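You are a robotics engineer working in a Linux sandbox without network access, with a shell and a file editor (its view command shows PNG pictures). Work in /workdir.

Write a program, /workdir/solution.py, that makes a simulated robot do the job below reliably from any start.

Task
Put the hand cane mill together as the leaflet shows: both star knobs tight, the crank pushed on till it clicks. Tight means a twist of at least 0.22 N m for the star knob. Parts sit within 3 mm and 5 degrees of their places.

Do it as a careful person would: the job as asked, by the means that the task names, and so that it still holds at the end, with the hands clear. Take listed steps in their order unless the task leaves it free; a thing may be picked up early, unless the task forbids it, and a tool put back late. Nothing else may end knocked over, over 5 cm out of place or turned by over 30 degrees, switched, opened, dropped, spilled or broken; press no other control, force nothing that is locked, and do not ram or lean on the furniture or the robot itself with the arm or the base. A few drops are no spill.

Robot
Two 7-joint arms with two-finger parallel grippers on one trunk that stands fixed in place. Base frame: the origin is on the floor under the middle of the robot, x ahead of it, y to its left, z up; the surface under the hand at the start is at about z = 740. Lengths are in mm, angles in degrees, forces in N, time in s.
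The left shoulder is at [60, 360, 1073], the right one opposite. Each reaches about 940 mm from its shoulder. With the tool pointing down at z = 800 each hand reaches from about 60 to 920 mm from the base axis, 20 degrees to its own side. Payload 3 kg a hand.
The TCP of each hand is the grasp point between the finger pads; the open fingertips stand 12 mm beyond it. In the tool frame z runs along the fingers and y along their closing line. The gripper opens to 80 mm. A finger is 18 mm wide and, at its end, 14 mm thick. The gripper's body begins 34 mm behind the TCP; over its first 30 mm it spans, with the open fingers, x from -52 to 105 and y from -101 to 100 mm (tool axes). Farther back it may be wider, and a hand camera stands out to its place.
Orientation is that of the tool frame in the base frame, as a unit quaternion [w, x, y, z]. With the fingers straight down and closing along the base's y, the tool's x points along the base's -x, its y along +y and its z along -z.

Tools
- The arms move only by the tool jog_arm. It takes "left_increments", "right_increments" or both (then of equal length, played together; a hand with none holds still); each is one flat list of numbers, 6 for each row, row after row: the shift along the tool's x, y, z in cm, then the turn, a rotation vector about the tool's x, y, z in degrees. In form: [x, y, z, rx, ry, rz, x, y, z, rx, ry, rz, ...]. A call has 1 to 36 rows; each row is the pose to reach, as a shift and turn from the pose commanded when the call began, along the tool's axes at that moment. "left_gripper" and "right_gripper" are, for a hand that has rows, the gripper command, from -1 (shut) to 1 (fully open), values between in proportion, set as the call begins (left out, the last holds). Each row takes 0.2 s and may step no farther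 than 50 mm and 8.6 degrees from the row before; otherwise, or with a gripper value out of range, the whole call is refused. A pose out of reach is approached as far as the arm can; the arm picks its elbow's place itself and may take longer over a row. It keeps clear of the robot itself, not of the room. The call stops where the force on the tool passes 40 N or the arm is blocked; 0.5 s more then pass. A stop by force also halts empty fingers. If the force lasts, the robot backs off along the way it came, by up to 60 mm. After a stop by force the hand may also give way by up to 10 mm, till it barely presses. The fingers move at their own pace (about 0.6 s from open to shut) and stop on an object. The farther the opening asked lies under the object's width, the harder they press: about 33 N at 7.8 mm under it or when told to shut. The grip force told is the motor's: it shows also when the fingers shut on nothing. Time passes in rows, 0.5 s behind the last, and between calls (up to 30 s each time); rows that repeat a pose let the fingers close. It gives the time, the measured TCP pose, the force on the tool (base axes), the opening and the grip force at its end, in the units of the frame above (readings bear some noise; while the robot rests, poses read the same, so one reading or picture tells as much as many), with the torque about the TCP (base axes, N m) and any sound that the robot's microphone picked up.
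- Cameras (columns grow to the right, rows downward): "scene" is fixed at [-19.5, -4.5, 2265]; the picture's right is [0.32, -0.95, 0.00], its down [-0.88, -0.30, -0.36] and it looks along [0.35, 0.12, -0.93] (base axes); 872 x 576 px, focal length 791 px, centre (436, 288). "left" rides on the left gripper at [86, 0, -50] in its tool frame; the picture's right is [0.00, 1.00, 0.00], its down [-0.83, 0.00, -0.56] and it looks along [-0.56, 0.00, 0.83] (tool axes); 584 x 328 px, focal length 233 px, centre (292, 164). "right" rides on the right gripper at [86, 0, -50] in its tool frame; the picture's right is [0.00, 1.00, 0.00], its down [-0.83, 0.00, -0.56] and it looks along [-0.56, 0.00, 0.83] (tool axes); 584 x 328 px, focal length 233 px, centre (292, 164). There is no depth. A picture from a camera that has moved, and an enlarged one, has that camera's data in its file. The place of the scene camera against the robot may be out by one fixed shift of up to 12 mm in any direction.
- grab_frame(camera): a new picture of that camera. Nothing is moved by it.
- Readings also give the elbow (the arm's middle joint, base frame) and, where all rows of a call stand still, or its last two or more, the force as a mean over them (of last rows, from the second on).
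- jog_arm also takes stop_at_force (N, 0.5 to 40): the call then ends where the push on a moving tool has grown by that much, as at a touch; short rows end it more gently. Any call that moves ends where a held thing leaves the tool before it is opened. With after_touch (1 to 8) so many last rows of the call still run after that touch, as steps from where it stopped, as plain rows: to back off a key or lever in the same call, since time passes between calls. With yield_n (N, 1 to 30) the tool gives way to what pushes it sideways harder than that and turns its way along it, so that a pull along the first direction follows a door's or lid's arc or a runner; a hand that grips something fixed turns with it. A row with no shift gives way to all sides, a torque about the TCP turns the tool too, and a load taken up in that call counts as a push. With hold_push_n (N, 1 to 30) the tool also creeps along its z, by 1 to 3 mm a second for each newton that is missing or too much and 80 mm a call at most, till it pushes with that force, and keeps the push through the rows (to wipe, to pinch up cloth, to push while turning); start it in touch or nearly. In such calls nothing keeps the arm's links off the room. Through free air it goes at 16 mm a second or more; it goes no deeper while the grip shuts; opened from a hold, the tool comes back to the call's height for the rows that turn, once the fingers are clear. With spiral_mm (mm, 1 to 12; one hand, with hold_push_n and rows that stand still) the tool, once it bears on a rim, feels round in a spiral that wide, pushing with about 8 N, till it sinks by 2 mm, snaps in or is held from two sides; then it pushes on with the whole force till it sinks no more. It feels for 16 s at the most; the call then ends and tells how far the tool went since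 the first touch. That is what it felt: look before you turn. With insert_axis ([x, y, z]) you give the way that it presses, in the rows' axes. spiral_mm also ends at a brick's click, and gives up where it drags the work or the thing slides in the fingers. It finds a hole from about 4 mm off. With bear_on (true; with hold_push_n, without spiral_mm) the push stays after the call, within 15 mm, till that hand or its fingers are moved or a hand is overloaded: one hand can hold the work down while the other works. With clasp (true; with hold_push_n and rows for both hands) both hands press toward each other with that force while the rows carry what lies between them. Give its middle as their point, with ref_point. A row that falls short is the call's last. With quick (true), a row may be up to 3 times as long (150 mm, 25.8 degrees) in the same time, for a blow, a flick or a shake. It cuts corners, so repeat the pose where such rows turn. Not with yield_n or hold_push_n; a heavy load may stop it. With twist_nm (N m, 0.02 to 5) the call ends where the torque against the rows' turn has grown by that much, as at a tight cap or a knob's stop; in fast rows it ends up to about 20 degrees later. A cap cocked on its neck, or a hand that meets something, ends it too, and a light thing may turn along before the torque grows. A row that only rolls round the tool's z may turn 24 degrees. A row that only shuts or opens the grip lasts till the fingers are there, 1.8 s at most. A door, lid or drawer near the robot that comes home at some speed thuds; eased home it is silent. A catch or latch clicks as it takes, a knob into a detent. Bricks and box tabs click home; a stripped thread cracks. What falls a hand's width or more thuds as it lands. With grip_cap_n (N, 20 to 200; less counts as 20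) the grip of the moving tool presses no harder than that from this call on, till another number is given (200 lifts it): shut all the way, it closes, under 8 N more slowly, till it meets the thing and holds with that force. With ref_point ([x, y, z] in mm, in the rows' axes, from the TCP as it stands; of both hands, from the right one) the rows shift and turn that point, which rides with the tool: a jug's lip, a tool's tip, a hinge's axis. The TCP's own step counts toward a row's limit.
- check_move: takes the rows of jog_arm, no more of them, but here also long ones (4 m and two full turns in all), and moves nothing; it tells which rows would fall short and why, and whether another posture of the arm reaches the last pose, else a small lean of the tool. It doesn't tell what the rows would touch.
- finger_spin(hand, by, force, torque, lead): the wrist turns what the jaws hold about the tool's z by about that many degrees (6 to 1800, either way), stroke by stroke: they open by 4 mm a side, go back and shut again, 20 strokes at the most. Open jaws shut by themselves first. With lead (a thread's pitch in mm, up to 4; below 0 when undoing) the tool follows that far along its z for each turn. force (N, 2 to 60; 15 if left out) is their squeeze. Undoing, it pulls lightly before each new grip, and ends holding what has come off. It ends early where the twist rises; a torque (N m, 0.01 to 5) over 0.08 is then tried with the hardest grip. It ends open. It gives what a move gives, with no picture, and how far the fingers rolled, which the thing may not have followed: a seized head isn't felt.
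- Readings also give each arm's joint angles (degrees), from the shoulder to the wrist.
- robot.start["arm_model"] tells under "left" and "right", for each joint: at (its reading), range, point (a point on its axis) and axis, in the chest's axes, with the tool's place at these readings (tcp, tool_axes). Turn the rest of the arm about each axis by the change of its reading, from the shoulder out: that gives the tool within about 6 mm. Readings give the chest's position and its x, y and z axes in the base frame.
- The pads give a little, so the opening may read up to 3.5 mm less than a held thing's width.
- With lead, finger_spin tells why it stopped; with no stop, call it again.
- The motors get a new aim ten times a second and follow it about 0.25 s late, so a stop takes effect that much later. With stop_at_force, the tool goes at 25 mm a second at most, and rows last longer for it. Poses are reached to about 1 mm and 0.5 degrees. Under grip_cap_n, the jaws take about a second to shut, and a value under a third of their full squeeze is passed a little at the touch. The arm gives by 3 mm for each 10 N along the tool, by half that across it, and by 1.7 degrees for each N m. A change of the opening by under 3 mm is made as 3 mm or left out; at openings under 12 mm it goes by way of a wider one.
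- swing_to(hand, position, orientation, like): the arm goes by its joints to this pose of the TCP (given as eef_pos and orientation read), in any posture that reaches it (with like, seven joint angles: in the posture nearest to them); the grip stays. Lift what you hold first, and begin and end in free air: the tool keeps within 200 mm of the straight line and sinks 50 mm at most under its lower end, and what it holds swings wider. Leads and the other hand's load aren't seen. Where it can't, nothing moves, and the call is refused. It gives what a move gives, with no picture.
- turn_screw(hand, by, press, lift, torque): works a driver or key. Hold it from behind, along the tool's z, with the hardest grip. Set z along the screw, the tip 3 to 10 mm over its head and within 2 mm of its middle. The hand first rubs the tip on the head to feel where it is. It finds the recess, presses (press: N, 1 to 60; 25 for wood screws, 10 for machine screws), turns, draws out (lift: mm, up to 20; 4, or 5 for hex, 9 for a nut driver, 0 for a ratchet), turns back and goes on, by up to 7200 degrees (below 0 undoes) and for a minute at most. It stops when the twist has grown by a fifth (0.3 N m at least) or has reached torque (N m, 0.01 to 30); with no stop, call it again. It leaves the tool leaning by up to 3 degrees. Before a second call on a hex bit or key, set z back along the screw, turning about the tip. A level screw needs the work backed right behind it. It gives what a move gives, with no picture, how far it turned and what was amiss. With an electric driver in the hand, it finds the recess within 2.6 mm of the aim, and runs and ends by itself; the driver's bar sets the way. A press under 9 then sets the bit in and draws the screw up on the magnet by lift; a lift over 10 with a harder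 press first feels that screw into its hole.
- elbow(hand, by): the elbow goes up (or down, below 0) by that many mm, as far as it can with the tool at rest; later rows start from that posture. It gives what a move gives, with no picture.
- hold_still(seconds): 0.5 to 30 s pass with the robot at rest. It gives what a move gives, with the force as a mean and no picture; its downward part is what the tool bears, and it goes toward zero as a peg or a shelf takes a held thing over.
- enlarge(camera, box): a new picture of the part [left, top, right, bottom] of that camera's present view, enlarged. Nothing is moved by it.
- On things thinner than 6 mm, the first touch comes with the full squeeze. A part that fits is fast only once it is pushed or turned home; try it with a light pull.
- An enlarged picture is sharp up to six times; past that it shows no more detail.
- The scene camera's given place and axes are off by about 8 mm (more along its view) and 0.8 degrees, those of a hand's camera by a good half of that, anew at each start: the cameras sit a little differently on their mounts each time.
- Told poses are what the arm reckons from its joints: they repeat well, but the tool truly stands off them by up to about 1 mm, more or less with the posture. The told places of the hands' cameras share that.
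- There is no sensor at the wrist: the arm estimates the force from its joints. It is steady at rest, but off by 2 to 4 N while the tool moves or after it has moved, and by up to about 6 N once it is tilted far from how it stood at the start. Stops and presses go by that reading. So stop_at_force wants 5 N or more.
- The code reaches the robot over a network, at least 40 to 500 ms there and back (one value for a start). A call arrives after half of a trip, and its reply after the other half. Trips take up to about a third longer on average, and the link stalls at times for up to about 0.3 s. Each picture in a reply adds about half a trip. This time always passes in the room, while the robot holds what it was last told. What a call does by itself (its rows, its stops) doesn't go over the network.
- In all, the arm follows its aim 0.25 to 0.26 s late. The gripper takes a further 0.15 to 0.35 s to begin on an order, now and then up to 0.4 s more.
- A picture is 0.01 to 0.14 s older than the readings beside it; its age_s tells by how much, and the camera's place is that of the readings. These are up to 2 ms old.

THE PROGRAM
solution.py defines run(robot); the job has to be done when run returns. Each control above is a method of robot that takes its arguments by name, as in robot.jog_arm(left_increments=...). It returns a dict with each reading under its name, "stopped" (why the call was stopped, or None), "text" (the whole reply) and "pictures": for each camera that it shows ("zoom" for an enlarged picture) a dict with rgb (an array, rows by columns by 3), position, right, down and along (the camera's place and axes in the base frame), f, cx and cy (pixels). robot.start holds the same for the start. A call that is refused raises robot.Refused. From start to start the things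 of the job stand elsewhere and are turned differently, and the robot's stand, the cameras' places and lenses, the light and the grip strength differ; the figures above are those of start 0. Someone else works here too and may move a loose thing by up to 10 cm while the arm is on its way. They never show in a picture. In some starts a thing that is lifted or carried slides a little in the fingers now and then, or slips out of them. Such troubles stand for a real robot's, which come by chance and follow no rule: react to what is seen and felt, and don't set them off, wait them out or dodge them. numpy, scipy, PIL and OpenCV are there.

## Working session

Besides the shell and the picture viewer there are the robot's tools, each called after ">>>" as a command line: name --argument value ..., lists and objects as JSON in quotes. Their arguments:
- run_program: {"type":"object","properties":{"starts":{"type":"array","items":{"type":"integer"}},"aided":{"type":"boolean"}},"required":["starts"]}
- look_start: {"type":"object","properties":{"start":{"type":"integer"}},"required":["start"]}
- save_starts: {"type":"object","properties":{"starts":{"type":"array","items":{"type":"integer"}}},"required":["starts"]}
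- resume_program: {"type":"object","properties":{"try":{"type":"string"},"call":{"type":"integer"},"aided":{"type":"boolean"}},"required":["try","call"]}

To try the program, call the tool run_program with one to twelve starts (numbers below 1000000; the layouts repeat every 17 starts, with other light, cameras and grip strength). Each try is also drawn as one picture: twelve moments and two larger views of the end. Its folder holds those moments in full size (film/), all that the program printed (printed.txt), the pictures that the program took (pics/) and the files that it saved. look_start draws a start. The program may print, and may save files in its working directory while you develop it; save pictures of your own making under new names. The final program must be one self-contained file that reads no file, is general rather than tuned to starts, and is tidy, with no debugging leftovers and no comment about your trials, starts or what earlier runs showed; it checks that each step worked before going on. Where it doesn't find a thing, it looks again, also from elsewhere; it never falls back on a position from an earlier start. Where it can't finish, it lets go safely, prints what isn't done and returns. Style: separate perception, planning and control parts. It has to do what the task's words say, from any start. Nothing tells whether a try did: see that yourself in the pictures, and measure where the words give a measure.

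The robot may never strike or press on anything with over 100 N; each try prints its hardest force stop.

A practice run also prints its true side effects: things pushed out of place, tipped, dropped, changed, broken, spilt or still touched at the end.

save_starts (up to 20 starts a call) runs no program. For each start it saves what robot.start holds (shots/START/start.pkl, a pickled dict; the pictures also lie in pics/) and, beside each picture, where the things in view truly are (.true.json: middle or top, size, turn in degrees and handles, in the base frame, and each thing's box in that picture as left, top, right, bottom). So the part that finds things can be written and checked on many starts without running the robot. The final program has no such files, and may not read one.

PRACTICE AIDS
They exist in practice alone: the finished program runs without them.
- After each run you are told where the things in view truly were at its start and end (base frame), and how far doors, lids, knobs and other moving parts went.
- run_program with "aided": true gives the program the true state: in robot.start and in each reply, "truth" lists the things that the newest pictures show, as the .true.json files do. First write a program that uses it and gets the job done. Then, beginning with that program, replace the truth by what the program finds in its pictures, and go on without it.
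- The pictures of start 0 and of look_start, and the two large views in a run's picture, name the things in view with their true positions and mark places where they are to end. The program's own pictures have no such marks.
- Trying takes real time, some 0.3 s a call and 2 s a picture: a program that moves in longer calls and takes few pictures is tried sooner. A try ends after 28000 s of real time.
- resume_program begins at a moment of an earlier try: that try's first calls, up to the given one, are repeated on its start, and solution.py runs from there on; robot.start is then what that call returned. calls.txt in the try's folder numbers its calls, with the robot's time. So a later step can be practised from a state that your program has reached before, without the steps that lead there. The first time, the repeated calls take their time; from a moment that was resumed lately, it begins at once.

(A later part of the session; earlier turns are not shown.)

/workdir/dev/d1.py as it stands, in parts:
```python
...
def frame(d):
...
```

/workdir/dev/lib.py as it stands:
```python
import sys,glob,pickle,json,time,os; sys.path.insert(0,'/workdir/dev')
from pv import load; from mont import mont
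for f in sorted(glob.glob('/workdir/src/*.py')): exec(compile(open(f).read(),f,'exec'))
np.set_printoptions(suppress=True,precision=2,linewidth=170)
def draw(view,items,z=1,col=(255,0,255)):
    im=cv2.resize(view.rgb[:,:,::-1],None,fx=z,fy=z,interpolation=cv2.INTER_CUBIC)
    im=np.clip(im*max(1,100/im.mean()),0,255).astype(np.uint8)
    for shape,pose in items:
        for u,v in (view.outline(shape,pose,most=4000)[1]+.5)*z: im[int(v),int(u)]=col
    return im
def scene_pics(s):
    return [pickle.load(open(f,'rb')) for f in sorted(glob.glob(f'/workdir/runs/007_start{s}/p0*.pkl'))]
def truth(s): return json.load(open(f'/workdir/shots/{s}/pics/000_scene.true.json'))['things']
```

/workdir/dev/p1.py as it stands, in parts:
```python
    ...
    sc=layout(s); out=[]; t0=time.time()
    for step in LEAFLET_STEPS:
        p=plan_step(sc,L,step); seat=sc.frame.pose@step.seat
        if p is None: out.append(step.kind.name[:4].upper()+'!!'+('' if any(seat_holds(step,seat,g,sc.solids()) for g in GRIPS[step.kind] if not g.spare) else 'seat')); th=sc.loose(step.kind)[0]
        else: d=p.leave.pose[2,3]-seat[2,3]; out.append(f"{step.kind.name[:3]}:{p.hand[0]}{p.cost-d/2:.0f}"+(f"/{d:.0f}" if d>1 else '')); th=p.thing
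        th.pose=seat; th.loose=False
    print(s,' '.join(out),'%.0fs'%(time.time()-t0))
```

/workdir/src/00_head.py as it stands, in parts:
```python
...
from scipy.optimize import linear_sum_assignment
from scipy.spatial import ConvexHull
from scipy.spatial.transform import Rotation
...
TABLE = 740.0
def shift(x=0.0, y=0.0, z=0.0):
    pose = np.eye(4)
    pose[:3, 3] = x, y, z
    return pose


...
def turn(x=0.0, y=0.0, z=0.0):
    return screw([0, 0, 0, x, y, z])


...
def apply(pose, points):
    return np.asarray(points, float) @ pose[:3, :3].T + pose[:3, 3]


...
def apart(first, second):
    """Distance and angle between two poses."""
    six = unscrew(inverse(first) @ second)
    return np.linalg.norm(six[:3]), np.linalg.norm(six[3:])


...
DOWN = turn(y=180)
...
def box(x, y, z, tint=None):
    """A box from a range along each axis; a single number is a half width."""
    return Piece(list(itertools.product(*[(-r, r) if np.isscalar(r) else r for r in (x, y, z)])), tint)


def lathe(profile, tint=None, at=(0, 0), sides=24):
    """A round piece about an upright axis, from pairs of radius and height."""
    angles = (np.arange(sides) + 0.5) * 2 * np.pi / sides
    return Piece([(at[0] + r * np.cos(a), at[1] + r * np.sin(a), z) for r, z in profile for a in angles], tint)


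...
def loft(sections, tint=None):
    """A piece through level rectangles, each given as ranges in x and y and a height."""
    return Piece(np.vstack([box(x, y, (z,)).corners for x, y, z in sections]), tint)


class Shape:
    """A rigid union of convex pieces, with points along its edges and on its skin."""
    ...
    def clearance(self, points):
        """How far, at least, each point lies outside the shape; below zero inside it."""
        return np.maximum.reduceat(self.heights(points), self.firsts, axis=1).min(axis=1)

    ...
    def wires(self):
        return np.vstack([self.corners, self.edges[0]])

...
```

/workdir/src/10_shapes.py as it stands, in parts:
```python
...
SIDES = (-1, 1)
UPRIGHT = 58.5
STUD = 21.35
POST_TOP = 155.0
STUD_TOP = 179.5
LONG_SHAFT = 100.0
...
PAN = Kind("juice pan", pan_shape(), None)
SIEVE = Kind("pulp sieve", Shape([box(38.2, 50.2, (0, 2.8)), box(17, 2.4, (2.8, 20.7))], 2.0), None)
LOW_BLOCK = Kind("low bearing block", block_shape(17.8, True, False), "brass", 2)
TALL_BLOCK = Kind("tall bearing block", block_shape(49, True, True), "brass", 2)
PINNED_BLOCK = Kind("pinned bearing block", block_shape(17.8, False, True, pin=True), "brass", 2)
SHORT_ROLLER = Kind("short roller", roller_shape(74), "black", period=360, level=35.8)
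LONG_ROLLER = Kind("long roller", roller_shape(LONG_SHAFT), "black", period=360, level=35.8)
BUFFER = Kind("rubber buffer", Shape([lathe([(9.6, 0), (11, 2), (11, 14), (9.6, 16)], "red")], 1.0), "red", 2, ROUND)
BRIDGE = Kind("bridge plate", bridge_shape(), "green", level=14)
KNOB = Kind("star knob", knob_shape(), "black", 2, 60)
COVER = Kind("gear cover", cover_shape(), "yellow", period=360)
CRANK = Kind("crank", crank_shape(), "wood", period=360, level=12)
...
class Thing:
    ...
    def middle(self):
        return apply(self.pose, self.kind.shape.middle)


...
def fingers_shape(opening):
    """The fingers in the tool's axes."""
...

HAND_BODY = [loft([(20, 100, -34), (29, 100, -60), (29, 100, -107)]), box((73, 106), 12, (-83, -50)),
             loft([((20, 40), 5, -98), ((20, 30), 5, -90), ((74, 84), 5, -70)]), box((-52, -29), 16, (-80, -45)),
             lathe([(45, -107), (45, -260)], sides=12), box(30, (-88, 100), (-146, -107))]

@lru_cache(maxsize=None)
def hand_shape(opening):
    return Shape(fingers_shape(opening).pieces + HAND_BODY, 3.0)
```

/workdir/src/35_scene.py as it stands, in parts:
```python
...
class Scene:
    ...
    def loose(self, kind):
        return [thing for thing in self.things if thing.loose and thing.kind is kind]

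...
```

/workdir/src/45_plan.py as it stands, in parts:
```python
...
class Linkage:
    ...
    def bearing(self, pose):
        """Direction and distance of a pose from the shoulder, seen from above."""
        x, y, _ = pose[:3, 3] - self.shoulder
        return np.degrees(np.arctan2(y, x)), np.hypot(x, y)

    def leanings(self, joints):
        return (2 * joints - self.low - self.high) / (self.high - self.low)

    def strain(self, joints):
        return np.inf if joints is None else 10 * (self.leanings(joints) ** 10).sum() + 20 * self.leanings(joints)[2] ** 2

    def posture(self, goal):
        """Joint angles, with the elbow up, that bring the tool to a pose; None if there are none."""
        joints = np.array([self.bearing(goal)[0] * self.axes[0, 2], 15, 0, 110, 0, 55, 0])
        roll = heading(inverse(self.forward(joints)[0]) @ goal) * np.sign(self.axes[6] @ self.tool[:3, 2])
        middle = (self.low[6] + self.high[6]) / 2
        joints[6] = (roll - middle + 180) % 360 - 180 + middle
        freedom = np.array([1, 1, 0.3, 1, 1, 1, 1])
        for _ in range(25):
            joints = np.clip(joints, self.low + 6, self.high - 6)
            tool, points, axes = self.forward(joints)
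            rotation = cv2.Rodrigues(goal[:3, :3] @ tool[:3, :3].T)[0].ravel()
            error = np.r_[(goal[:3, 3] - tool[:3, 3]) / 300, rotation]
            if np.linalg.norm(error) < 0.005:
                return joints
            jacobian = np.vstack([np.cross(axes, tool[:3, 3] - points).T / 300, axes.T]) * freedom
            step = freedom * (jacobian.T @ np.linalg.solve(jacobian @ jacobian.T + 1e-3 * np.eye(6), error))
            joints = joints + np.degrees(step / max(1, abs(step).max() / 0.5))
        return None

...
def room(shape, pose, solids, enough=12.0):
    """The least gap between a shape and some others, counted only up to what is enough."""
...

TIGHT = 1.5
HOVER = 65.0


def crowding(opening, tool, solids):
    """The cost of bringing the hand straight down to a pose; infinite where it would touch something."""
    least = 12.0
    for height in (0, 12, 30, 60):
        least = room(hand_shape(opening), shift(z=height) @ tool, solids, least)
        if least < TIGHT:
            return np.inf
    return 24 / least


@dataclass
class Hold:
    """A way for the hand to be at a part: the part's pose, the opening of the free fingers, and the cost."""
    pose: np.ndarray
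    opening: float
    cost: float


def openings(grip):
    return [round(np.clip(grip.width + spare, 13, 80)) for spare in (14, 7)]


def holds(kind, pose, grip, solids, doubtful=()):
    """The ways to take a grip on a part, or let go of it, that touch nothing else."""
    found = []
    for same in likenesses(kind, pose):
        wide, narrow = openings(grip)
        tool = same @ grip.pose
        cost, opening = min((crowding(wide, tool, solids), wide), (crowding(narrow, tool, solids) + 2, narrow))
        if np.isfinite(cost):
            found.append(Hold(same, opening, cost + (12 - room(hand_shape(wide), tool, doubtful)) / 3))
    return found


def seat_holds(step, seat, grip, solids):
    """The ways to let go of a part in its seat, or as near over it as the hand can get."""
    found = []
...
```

```bash
cd /workdir && cat > src/40_steps.py <<'E'


# =============================================================================
# Planning
# =============================================================================


class Setback(Exception):
    """Something did not go as planned; the step may be tried again."""


@dataclass(frozen=True, eq=False)
class Seat:
    """A part's place in the mill's axes, the offsets from it at which the hand stops to look
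    on the way in, and how far the part may slide home by itself where the hand can't follow."""
    kind: Kind
    pose: np.ndarray
    stations: tuple
    slide: float = 0.0


def lowered(kind, pose, heights, slide=0.0):
    return Seat(kind, pose, tuple((0, 0, height - pose[2, 3]) for height in heights), slide)


def in_slots(kind, level, entry, slide):
    return [lowered(kind, shift(0, side * UPRIGHT, level) @ turn(z=90), (ABOVE_ALL, entry), slide) for side in SIDES]


LOWER_AXIS, UPPER_AXIS = 69.8, 118.8
ABOVE_ALL = STUD_TOP + 22
LEAFLET_STEPS = [
    [lowered(PAN, shift(z=8) @ turn(z=90), (ABOVE_ALL, 26))],
    [lowered(SIEVE, shift(z=21) @ turn(z=90), (ABOVE_ALL, 40))],
    in_slots(LOW_BLOCK, 52, POST_TOP + 4, 80),
    [lowered(SHORT_ROLLER, shift(z=LOWER_AXIS), (ABOVE_ALL + 20, LOWER_AXIS + 28))],
    in_slots(TALL_BLOCK, LOWER_AXIS, POST_TOP + 4, 30),
    [lowered(LONG_ROLLER, shift(z=UPPER_AXIS), (ABOVE_ALL + 20, UPPER_AXIS + 28))],
    in_slots(PINNED_BLOCK, UPPER_AXIS, POST_TOP + 4, 22),
    in_slots(BUFFER, UPPER_AXIS + 17.8, UPPER_AXIS + 35, 6),
    [lowered(BRIDGE, shift(z=POST_TOP) @ turn(z=90), (ABOVE_ALL, STUD_TOP + 4))],
    [lowered(KNOB, shift(side * STUD, side * UPRIGHT, POST_TOP + 10), (ABOVE_ALL, STUD_TOP + 4)) for side in SIDES],
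    [Seat(COVER, shift(0, 94, 8) @ turn(z=-90), ((0, 7, 200), (0, 7, 40), (0, 0, 13)))],
    [Seat(CRANK, shift(0, 18 - LONG_SHAFT, UPPER_AXIS), ((0, -45, 0), (0, -23, 0)))],
]


@dataclass(frozen=True, eq=False)
class Grip:
    """The tool's pose in a part's axes, and the width between the pads."""
    pose: np.ndarray
    width: float


def from_above(width, point, headings, offsets=(0,)):
    return [Grip(shift(*point) @ turn(z=angle) @ DOWN @ shift(x=offset), width) for angle in headings for offset in offsets]


def all_round(width, point, angle, offsets=(0,)):
    """Grips from every side about one closing line."""
    return [Grip(grip.pose @ shift(z=5) @ turn(y=tilt) @ shift(z=-5), width) for tilt in np.arange(-180, 180, 11.25)
            for grip in from_above(width, point, (angle, angle + 180), offsets)]


def block_moving_grips(height):
    return all_round(25, (0, 0, height - 2), 90, (-9, 0, 9)) + all_round(38, (0, 0, height - 2), 0, (-7, 7))


# The grips with which a part can be put into its seat.
FITTING_GRIPS = {
    PAN: from_above(2.5, (0, 53.75, 26.5), [0, 180]),
    SIEVE: from_above(4.8, (0, 0, 17.5), [0], [4]),
    LOW_BLOCK: from_above(25, (0, 0, 20.8), [90], (-10, 10)),
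    TALL_BLOCK: from_above(25, (0, 0, 50), [90], (-10, 10)),
    PINNED_BLOCK: from_above(25, (0, 0, 20.8), [90], (-8, 8)),
    SHORT_ROLLER: from_above(43.6, (0, 4, 3), [-90]),
    LONG_ROLLER: from_above(43.6, (0, 4, 3), [-90]),
    BUFFER: from_above(22, (0, 0, 18), [0]),
    BRIDGE: from_above(58, (0, 0, 13.5), [0]),
    KNOB: from_above(32.5, (0, 0, 24), [90]),
    COVER: from_above(72, (-7, 0, 145), [0]),
    CRANK: [Grip(shift(0, -4.9, 5) @ turn(x=25) @ turn(z=-90) @ DOWN, 24)],
}

# Further grips, with which a part can be moved to a better place on the table.
MOVING_GRIPS = {
    PAN: all_round(2.5, (0, 53.75, 27), 0) + all_round(2.5, (41.75, 0, 20), 90),
    SIEVE: all_round(4.8, (0, 0, 19), 0),
    LOW_BLOCK: block_moving_grips(17.8),
    TALL_BLOCK: block_moving_grips(49) + block_moving_grips(32),
    PINNED_BLOCK: block_moving_grips(17.8),
    SHORT_ROLLER: all_round(43.6, (0, 12, 5), 90),
    LONG_ROLLER: all_round(43.6, (0, 12, 5), 90),
    BUFFER: all_round(22, (0, 0, 16), 0),
    BRIDGE: all_round(58, (0, 0, 15), 0),
    KNOB: all_round(32.5, (0, 0, 25), 90),
    COVER: all_round(72, (0, 0, 138), 0) + all_round(32, (0, 0, 138), 90, (-30, 30)),
    CRANK: all_round(7, (55, -20.5, 5), 0) + all_round(22.8, (88.5, -42, 5), 90),
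}


def likenesses(kind, pose):
    """The poses in which a thing is just the same as in this one."""
    return [pose @ turn(z=angle) for angle in np.arange(0, 360, max(kind.period, 15))]
E
python3 - <<'E'
s=open('/workdir/src/45_plan.py').read()
s=s[:s.index('TIGHT = 1.5')]+'''TIGHT = 1.5
HOVER = 65.0


def lean(tool):
    """The angle of the tool from straight down."""
    return np.degrees(np.arccos(np.clip(-tool[2, 2], -1, 1)))


def crowding(opening, tool, solids):
    """The cost of bringing the hand straight down to a pose; infinite where it would touch something."""
    least = min(12.0, apply(tool, HAND_BODY.corners)[:, 2].min() - TABLE)
    if apply(tool, fingers_shape(opening).corners)[:, 2].min() < TABLE + 0.8:
        return np.inf
    for height in (0, 12, 30, 60):
        least = room(hand_shape(opening), shift(z=height) @ tool, solids, least) if least >= TIGHT else 0
    return 24 / least if least >= TIGHT else np.inf


@dataclass
class Hold:
    """A way for the hand to be at a part: the part's pose, the opening of the free fingers, and the cost."""
    pose: np.ndarray
    opening: float
    cost: float


@dataclass
class Transfer:
    """Which hand takes a thing how, and where it lets go: in a seat, or else on the table."""
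    thing: Thing
    hand: str
    grip: Grip
    take: Hold
    leave: Hold
    seat: Seat = None

    @property
    def cost(self):
        return self.take.cost + self.leave.cost


def cheapest(options):
    return min((option for option in options if option and np.isfinite(option.cost)), key=lambda option: option.cost, default=None)


def openings(grip):
    return [round(np.clip(grip.width + spare, 13, 80)) for spare in (14, 7)]


class Planner:
    """Chooses hands, grips and places from what is known of the scene."""

    def __init__(self, scene, linkages):
        self.scene = scene
        self.linkages = linkages

    def strain(self, hand, tool, lift=HOVER):
        linkage = self.linkages[hand]
        return sum(linkage.strain(shift(z=height) @ tool) for height in (0, lift))

    def table_hold(self, hand, poses, grip, solids):
        """The best way to take a grip on a part, or let go of it, at one of some poses."""
        wide, narrow = openings(grip)
        options = []
        for pose in poses:
            tool = pose @ grip.pose
            if lean(tool) < 47 and abs(tool[2, 1]) < 0.2 and np.isfinite(strain := self.strain(hand, tool)):
                cost, opening = crowding(wide, tool, solids), wide
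                if cost > 4:
                    cost, opening = min((cost, wide), (crowding(narrow, tool, solids) + 2, narrow))
                doubt = 12 - room(hand_shape(wide), tool, self.scene.strangers)
                options.append(Hold(pose, opening, strain + cost + doubt / 3 + lean(tool) / 8))
        return cheapest(options)

    def seat_hold(self, hand, seat, grip, solids):
        """The best way to let go of a part in its seat, or as near over it as the hand can get."""
        opening = openings(grip)[1]
        options = []
        for pose in likenesses(seat.kind, self.scene.frame.pose @ seat.pose):
            strain = self.strain(hand, pose @ grip.pose, seat.stations[0][2])
            if np.isfinite(strain):
                height = release_height(seat, pose @ grip.pose, opening, solids)
                options.append(Hold(pose, opening, strain + height / 10))
        return cheapest(options)

    def fitting(self, thing, seat, solids):
        """The best way to bring a part from the table to a seat with one grip."""
        options = []
        for hand, grip in itertools.product(self.linkages, FITTING_GRIPS[thing.kind]):
            take = self.table_hold(hand, likenesses(thing.kind, thing.pose), grip, solids)
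            leave = take and self.seat_hold(hand, seat, grip, solids)
            options.append(leave and Transfer(thing, hand, grip, take, leave, seat))
        return cheapest(options)

    def free_spots(self, thing, hands, most=8):
        """Open places on the table within easy reach of some hands."""
        spots = np.array(list(itertools.product(range(300, 800, 30), range(-600, 630, 30), [TABLE])))
        usable = self.scene.table.clearance(spots) < -40 - thing.kind.shape.radius
        for hand in hands:
            usable &= abs(np.linalg.norm((spots - self.linkages[hand].shoulder)[:, :2], axis=1) - 560) < 170
        spots = spots[usable]
        taken = np.vstack([apply(pose, shape.wires[::3]) for shape, pose in self.scene.solids() + self.scene.strangers])
        free = cKDTree(taken[:, :2]).query(spots[:, :2])[0]
        merit = np.minimum(free, 130) - 0.05 * np.linalg.norm(spots - thing.middle, axis=1)
        return spots[np.argsort(-merit)[:most]]

    def moving(self, thing, seat=None):
        """A way to put a part down in the open; if a seat is given, so that it can be fitted from there."""
        kind, solids = thing.kind, self.scene.solids(thing)
        fitters = [hand for hand in self.linkages if seat and any(self.seat_hold(hand, seat, grip, solids) for grip in FITTING_GRIPS[kind])]
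        if seat and not fitters:
            return None
        takes = [(self.table_hold(hand, likenesses(kind, thing.pose), grip, solids), hand, grip)
                 for hand, grip in itertools.product(self.linkages, FITTING_GRIPS[kind] + MOVING_GRIPS[kind])]
        for take, hand, grip in sorted((entry for entry in takes if entry[0]), key=lambda entry: entry[0].cost)[:4]:
            for spot in self.free_spots(thing, [hand] if hand in fitters else [hand, *fitters[:1]]):
                poses = [shift(*spot) @ turn(z=angle) @ shift(z=-kind.shape.corners[:, 2].min()) for angle in range(0, 360, 30)]
                leaves = [self.table_hold(hand, [pose], grip, solids) for pose in poses if room(kind.shape, pose, solids, 20) >= 20]
                for leave in sorted(filter(None, leaves), key=lambda hold: hold.cost + apart(hold.pose, take.pose)[1] / 90):
                    if not seat or easy(self.fitting(Thing(kind, leave.pose), seat, solids)):
                        return Transfer(thing, hand, grip, take, leave)
        return None

    def clearing(self, thing, seat):
        """A way to move the loose part that is most in the hand's way, at a thing or at its seat."""
        solids = self.scene.solids(thing)
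        seat_free = any(self.seat_hold(hand, seat, grip, solids) for hand in self.linkages for grip in FITTING_GRIPS[thing.kind])
        place = thing.middle if seat_free else (self.scene.frame.pose @ seat.pose)[:3, 3]

        def steepness(other):
            corners = apply(other.pose, other.kind.shape.corners)
            return ((corners[:, 2] - TABLE) / np.linalg.norm((corners - place)[:, :2], axis=1)).max()

        others = sorted((other for other in self.scene.things if other.loose and other is not thing), key=steepness, reverse=True)
        return next(filter(None, (self.moving(other) for other in others[:3])), None)

    def next_transfer(self, seats):
        """What to do next towards filling some seats of one kind."""
        things = self.scene.loose(seats[0].kind)
        if not things:
            raise Setback(f"no {seats[0].kind.name} is to be seen")
        direct = {(thing, seat): self.fitting(thing, seat, self.scene.solids(thing)) for thing in things for seat in seats}

        def cost(pair):
            return direct[pair].cost if direct[pair] else 50

        pairings = [list(zip(some, order)) for some in itertools.permutations(things) for order in itertools.permutations(seats)]
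        pair = min(min(pairings, key=lambda pairing: sum(map(cost, pairing))), key=cost)
        transfer = direct[pair] or self.moving(*pair) or self.clearing(*pair)
        if not transfer:
            raise Setback(f"no hand can get at the {seats[0].kind.name}")
        return transfer


def easy(transfer):
    return transfer is not None and transfer.take.cost < 8


def release_height(seat, tool, opening, solids):
    """How far over a seat the hand has to stop; infinite if that is more than the part may slide."""
    free = (height for height in np.arange(0, seat.slide + 1, 1.5)
            if room(hand_shape(opening), shift(z=height) @ tool, solids, TIGHT) >= TIGHT)
    return next(free, np.inf)
'''
s=s.replace('''    def leanings(self, joints):
        return (2 * joints - self.low - self.high) / (self.high - self.low)

    def strain(self, joints):
        return np.inf if joints is None else 10 * (self.leanings(joints) ** 10).sum() + 20 * self.leanings(joints)[2] ** 2
''','''    def strain(self, goal):
        """The cost of a pose for the arm: high near the ends of its joints, infinite out of reach."""
        joints = self.posture(goal)
        if joints is None:
            return np.inf
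        shares = (2 * joints - self.low - self.high) / (self.high - self.low)
        return 10 * (shares ** 10).sum() + 20 * shares[2] ** 2
''').replace('''        joints = np.array([self.bearing(goal)[0]''','''        if np.linalg.norm(apply(goal, (0, 0, -207)) - self.shoulder) > 810:
            return None
        joints = np.array([self.bearing(goal)[0]''')
open('/workdir/src/45_plan.py','w').write(s)
s=open('/workdir/src/10_shapes.py').read()
a=s.index('HAND_BODY = '); b=s.index('@lru_cache(maxsize=None)')
s=s[:a]+'''HAND_BODY = Shape([loft([(20, 100, -34), (29, 100, -60), (29, 100, -107)]), box((73, 106), 12, (-83, -50)),
                   loft([((20, 40), 5, -98), ((20, 30), 5, -90), ((74, 84), 5, -70)]), box((-52, -29), 16, (-80, -45)),
                   lathe([(45, -107), (45, -260)], sides=12), box(30, (-88, 100), (-146, -107))])


'''+s[b:].replace("+ HAND_BODY,","+ HAND_BODY.pieces,")
open('/workdir/src/10_shapes.py','w').write(s)
s=open('/workdir/src/00_head.py').read()
s=s.replace("import ConvexHull","import ConvexHull, cKDTree")
open('/workdir/src/00_head.py','w').write(s)
s=open('/workdir/dev/p1.py').read()
s=s[:s.index("    for step in LEAFLET_STEPS")]+'''    for step in LEAFLET_STEPS:
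        seats=list(step); n=0
        while seats:
            n+=1
            try: p=Planner(sc,L).next_transfer(seats); assert n<7
            except (Setback,AssertionError) as e:
                out.append(seats[0].kind.name.upper()+'!!'); th=sc.loose(seats[0].kind)[0]; th.pose=sc.frame.pose@seats.pop().pose; th.loose=False; continue
            nm=p.thing.kind.name[:3]
            out.append(f"{nm}:{p.hand[0]}{p.take.cost:.0f}+{p.leave.cost:.0f}" if p.seat else f"[{nm.upper()}:{p.hand[0]}{p.take.cost:.0f} w{p.grip.width} t{lean(p.take.pose@p.grip.pose):.0f}]")
            p.thing.pose=p.leave.pose
            if p.seat: p.thing.loose=False; seats.remove(p.seat)
    print(s,' '.join(out),'%.0fs'%(time.time()-t0))
'''
open('/workdir/dev/p1.py','w').write(s)
E
export OMP_NUM_THREADS=1 OPENBLAS_NUM_THREADS=1; python3 dev/p1.py 0 1 2 3 4 5 & python3 dev/p1.py 6 7 8 9 10 11; wait
```

```text
6 jui:r2+0 pul:l3+0 low:r2+6 [LOW:r4 w25 t11] low:r2+6 sho:l2+0 tal:l2+1 tal:r2+1 lon:l2+0 pin:l2+2 pin:l4+2 rub:r2+0 rub:r2+0 bri:r4+0 sta:r2+0 sta:r2+0 gea:l9+0 cra:r12+1 7s
7 jui:r2+0 [PUL:l2 w4.8 t0] pul:r2+0 low:l2+6 low:r2+6 [GEA:l2 w32 t1] sho:l2+0 tal:r2+1 tal:r2+1 lon:l2+0 pin:r2+2 [PIN:l4 w38 t11] pin:r2+2 rub:r2+0 rub:l2+0 bri:l4+0 sta:l2+0 sta:r3+0 gea:l3+0 cra:r5+1 8s
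8 jui:l2+0 pul:l2+0 low:r2+6 low:l2+6 sho:l2+0 tal:l2+1 tal:l2+2 lon:l2+0 pin:r2+2 [PIN:r2 w38 t0] pin:r2+3 rub:r2+0 rub:l2+0 bri:l4+0 sta:r2+0 [STA:r9 w32.5 t34] sta:l2+0 [GEA:l2 w32 t0] gea:l5+0 cra:r7+5 11s
9 jui:r2+0 pul:l7+0 low:l2+6 low:r2+6 sho:l2+0 tal:r2+1 tal:l2+1 lon:l2+0 pin:r2+2 [PIN:r4 w38 t11] pin:r2+2 rub:r2+0 rub:l2+0 bri:l3+0 sta:r2+0 sta:r2+0 gea:l4+0 cra:r5+2 8s
10 jui:r2+0 pul:l4+0 low:l2+6 low:r2+6 sho:l2+0 tal:l2+1 tal:r2+1 lon:l2+0 pin:r2+2 pin:l2+2 rub:r2+0 rub:l2+0 bri:l4+0 sta:r3+0 sta:r3+0 gea:l3+0 cra:r5+4 7s
11 jui:r2+0 pul:l2+0 low:r2+6 low:l4+6 sho:l2+0 tal:r2+1 tal:l2+1 lon:l2+0 pin:l2+2 pin:r2+2 rub:l2+0 rub:r2+0 bri:l3+0 sta:r2+0 sta:r3+0 gea:l2+0 cra:r6+4 6s
0 jui:r2+0 pul:l2+0 low:r2+6 low:r2+6 sho:l2+0 tal:l2+1 [TAL:r2 w38 t0] tal:r2+1 lon:l2+0 pin:l2+2 pin:l2+2 rub:r2+0 rub:r2+0 bri:l3+0 sta:r2+0 sta:l2+0 [GEA:r3 w32 t11] gea:l4+0 cra:l6+0 12s
1 jui:r2+0 pul:l7+0 low:r3+6 [TAL:l2 w38 t0] [TAL:r2 w25 t0] [GEA:l2 w32 t1] [TAL:l2 w25 t0] [GEA:l2 w32 t0] LOW BEARING BLOCK!! sho:l2+0 tal:l2+1 tal:l2+2 lon:l2+0 pin:r2+2 [PIN:r2 w38 t0] pin:r2+2 rub:r2+0 rub:r14+0 bri:l3+0 sta:r2+0 sta:r5+0 gea:l5+0 cra:r5+2 35s
2 jui:r2+0 pul:l2+0 low:r2+6 low:l14+6 sho:l2+0 tal:r2+1 [TAL:r5 w38 t22] tal:l2+2 lon:l2+0 pin:l2+2 [PIN:l4 w38 t11] pin:l2+2 rub:r2+0 rub:l2+0 bri:l4+0 sta:l2+0 sta:r2+0 [GEA:l2 w32 t1] gea:l3+0 cra:r6+6 7s
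3 jui:r2+0 pul:l2+0 low:r2+6 low:l2+7 sho:l2+0 tal:r2+1 tal:l2+2 lon:l2+0 pin:r2+2 [PIN:r2 w38 t0] pin:l3+2 rub:r2+0 rub:l3+0 bri:l3+0 sta:l2+0 sta:r12+0 gea:l2+0 [CRA:r2 w7 t0] cra:l5+0 9s
4 jui:r2+0 pul:l9+0 low:l2+6 low:r12+6 sho:l2+0 tal:l2+1 [TAL:l3 w38 t0] tal:r2+1 lon:l2+0 pin:r2+2 pin:l14+2 rub:r3+0 [RUB:r6 w22 t22] rub:r2+0 bri:l3+0 sta:l2+0 sta:r2+0 gea:l2+0 cra:r6+3 22s
5 jui:r2+0 pul:l2+0 low:l2+6 low:l2+6 sho:l2+0 tal:l2+2 tal:r3+2 lon:l2+0 pin:r2+2 [PIN:r2 w38 t0] pin:l2+2 rub:l2+0 rub:l4+0 bri:l4+0 sta:l2+0 [STA:r6 w32.5 t22] sta:l2+0 gea:l2+0 cra:r5+4 10s
```

```bash
cd /workdir && python3 - <<'E'
s=open('/workdir/src/40_steps.py').read()
s=s.replace('''    """The tool's pose in a part's axes, and the width between the pads."""
    pose: np.ndarray
    width: float
''','''    """The tool's pose in a part's axes, the width between the pads, and a cost for a poorer hold."""
    pose: np.ndarray
    width: float
    cost: float = 0.0
''')
a=s.index('def all_round'); b=s.index('# The grips with which a part can be put')
s=s[:a]+'''def all_round(width, point, headings, offsets=(0,), cost=0.0):
    """Grips from every side about a closing line."""
    return [Grip(grip.pose @ shift(z=5) @ turn(y=tilt) @ shift(z=-5), width, cost)
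            for tilt in np.arange(-180, 180, 11.25) for grip in from_above(width, point, headings, offsets)]


def block_moving_grips(height):
    deep, shallow = (0, 0, height - 2), (0, 0, height + 4.5)
    return (all_round(25, deep, [90], (-9, 0, 9)) + all_round(38, deep, [0], (-10, 10), 1)
            + all_round(25, shallow, [90], (-15, 15), 3) + all_round(38, shallow, [0], (-15, -6, 6, 15), 3)
            + all_round(38, shallow, [-16, 16], (-14, 14), 12))


'''+s[b:]
a=s.index('MOVING_GRIPS = {'); b=s.index('def likenesses')
s=s[:a]+'''MOVING_GRIPS = {
    PAN: all_round(2.5, (0, 53.75, 27), [0, 180]) + all_round(2.5, (41.75, 0, 20), [90, -90]),
    SIEVE: all_round(4.8, (0, 0, 19), [0]),
    LOW_BLOCK: block_moving_grips(17.8),
    TALL_BLOCK: block_moving_grips(49),
    PINNED_BLOCK: block_moving_grips(17.8) + all_round(8, (0, 0, 32), range(0, 180, 30), cost=4),
    SHORT_ROLLER: all_round(43.6, (0, 12, 5), [90, -90]),
    LONG_ROLLER: all_round(43.6, (0, 12, 5), [90, -90]),
    BUFFER: all_round(22, (0, 0, 16), [0]),
    BRIDGE: all_round(58, (0, 0, 15), [0]),
    KNOB: all_round(32.5, (0, 0, 25), [90]),
    COVER: all_round(72, (0, 0, 138), [0, 180]) + all_round(32, (0, 0, 138), [90, -90], (-30, 30), 2),
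    CRANK: all_round(7, (55, -20.5, 5), [0, 180]) + all_round(22.8, (88.5, -42, 5), [90, -90], cost=3),
}


'''+s[b:]
open('/workdir/src/40_steps.py','w').write(s)
s=open('/workdir/src/45_plan.py').read()
s=s.replace("strain + cost + doubt / 3 + lean(tool) / 8))","strain + cost + doubt / 3 + awkwardness(pose, grip)))")
s=s.replace('''def crowding(''','''def awkwardness(pose, grip):
    return grip.cost + lean(pose @ grip.pose) / 8


def crowding(''')
a=s.index('        takes = [(self.table_hold'); b=s.index('            for spot in self.free_spots')
s=s[:a]+'''        for take, hand, grip in self.takes(thing, solids):
'''+s[b:]
s=s.replace('''    def moving(self''','''    def takes(self, thing, solids, most=5):
        """The best few ways for any hand to take a thing with any grip."""
        found = []
        for grip in sorted(FITTING_GRIPS[thing.kind] + MOVING_GRIPS[thing.kind], key=lambda grip: awkwardness(thing.pose, grip)):
            if len(found) >= most and awkwardness(thing.pose, grip) + 3 > found[0][0].cost:
                break
            holds = [(self.table_hold(hand, likenesses(thing.kind, thing.pose), grip, solids), hand, grip) for hand in self.linkages]
            found = sorted(found + [entry for entry in holds if entry[0]], key=lambda entry: entry[0].cost)
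        return found[:most]

    def moving(self''')
a=s.index('        def steepness'); b=s.index('    def next_transfer')
s=s[:a]+'''        def distance(other):
            return np.linalg.norm((apply(other.pose, other.kind.shape.wires) - place)[:, :2], axis=1).min()

        others = [other for other in self.scene.things if other.loose and other is not thing and distance(other) < 125]
        others.sort(key=lambda other: distance(other) / (other.middle[2] - TABLE))
        return next(filter(None, map(self.moving, others)), None)

'''+s[b:]
s=s.replace("np.minimum(free, 130)","np.minimum(free, 125 + thing.kind.shape.radius / 2)")
open('/workdir/src/45_plan.py','w').write(s)
E
sed -i 's/out.append(f"{nm}:{p.hand\[0\]}{p.take.cost:.0f}+{p.leave.cost:.0f}" if p.seat/out.append(f"{p.hand[0]}{p.take.cost:.0f}" if p.seat/' dev/p1.py
export OMP_NUM_THREADS=1 OPENBLAS_NUM_THREADS=1; python3 dev/p1.py 0 1 2 3 4 5 & python3 dev/p1.py 6 7 8 9 10 11; wait
```

```text
6 r2 l3 r2 [LOW:r4 w25 t11] r2 l2 l2 r2 l2 l2 l4 r2 r2 r4 r2 r2 l9 r12 6s
7 r2 [PUL:l2 w4.8 t0] r2 l2 r2 [GEA:l2 w72 t1] l2 r2 r2 l2 r2 [PIN:l5 w38 t11] r2 r2 l2 l4 l2 r3 l4 r5 7s
8 l2 l2 r2 l2 l2 l2 l2 l2 r2 [PIN:r3 w38 t0] l2 r2 l2 l4 r2 [STA:r9 w32.5 t34] l2 [GEA:l2 w72 t0] l5 r7 8s
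9 r2 l7 l2 r2 l2 r2 l2 l2 r2 [PIN:r5 w38 t11] l2 r2 l2 l3 r2 r2 l4 r5 8s
10 r2 l4 l2 r2 l2 l2 r2 l2 r2 l2 r2 l2 l4 r3 r3 l3 r5 7s
11 r2 l2 r2 l4 l2 r2 l2 l2 l2 r2 l2 r2 l3 r2 r3 l2 r6 6s
0 r2 l2 r2 r2 l2 l2 [TAL:r3 w38 t0] r2 l2 l2 l2 r2 r2 l3 r2 l2 [GEA:r6 w72 t22] l8 l6 8s
1 r2 l7 r3 [LOW:r14 w38 t23] r2 l2 l2 r2 l2 r2 [PIN:r3 w38 t0] r2 r2 r14 l3 r2 r5 l3 r5 10s
2 r2 l2 r2 l14 l2 r2 [TAL:r6 w38 t22] l2 l2 l2 [PIN:l5 w38 t11] l2 r2 l2 l4 l2 r2 [GEA:l4 w32 t1] l7 r6 5s
3 r2 l2 r2 l2 l2 r2 l2 l2 r2 [PIN:r3 w38 t0] l3 r2 l3 l3 l2 r12 l2 [CRA:r2 w7 t0] l7 6s
4 r2 l9 l2 r12 l2 l2 [TAL:l4 w25 t11] l2 l2 r2 l14 r3 [RUB:r6 w22 t22] r2 l3 l2 r2 l2 r6 11s
5 r2 l2 l2 l2 l2 l2 r3 l2 r2 [PIN:r3 w38 t0] l2 l2 l4 l4 l2 [STA:r6 w32.5 t22] l2 l2 r5 7s
```

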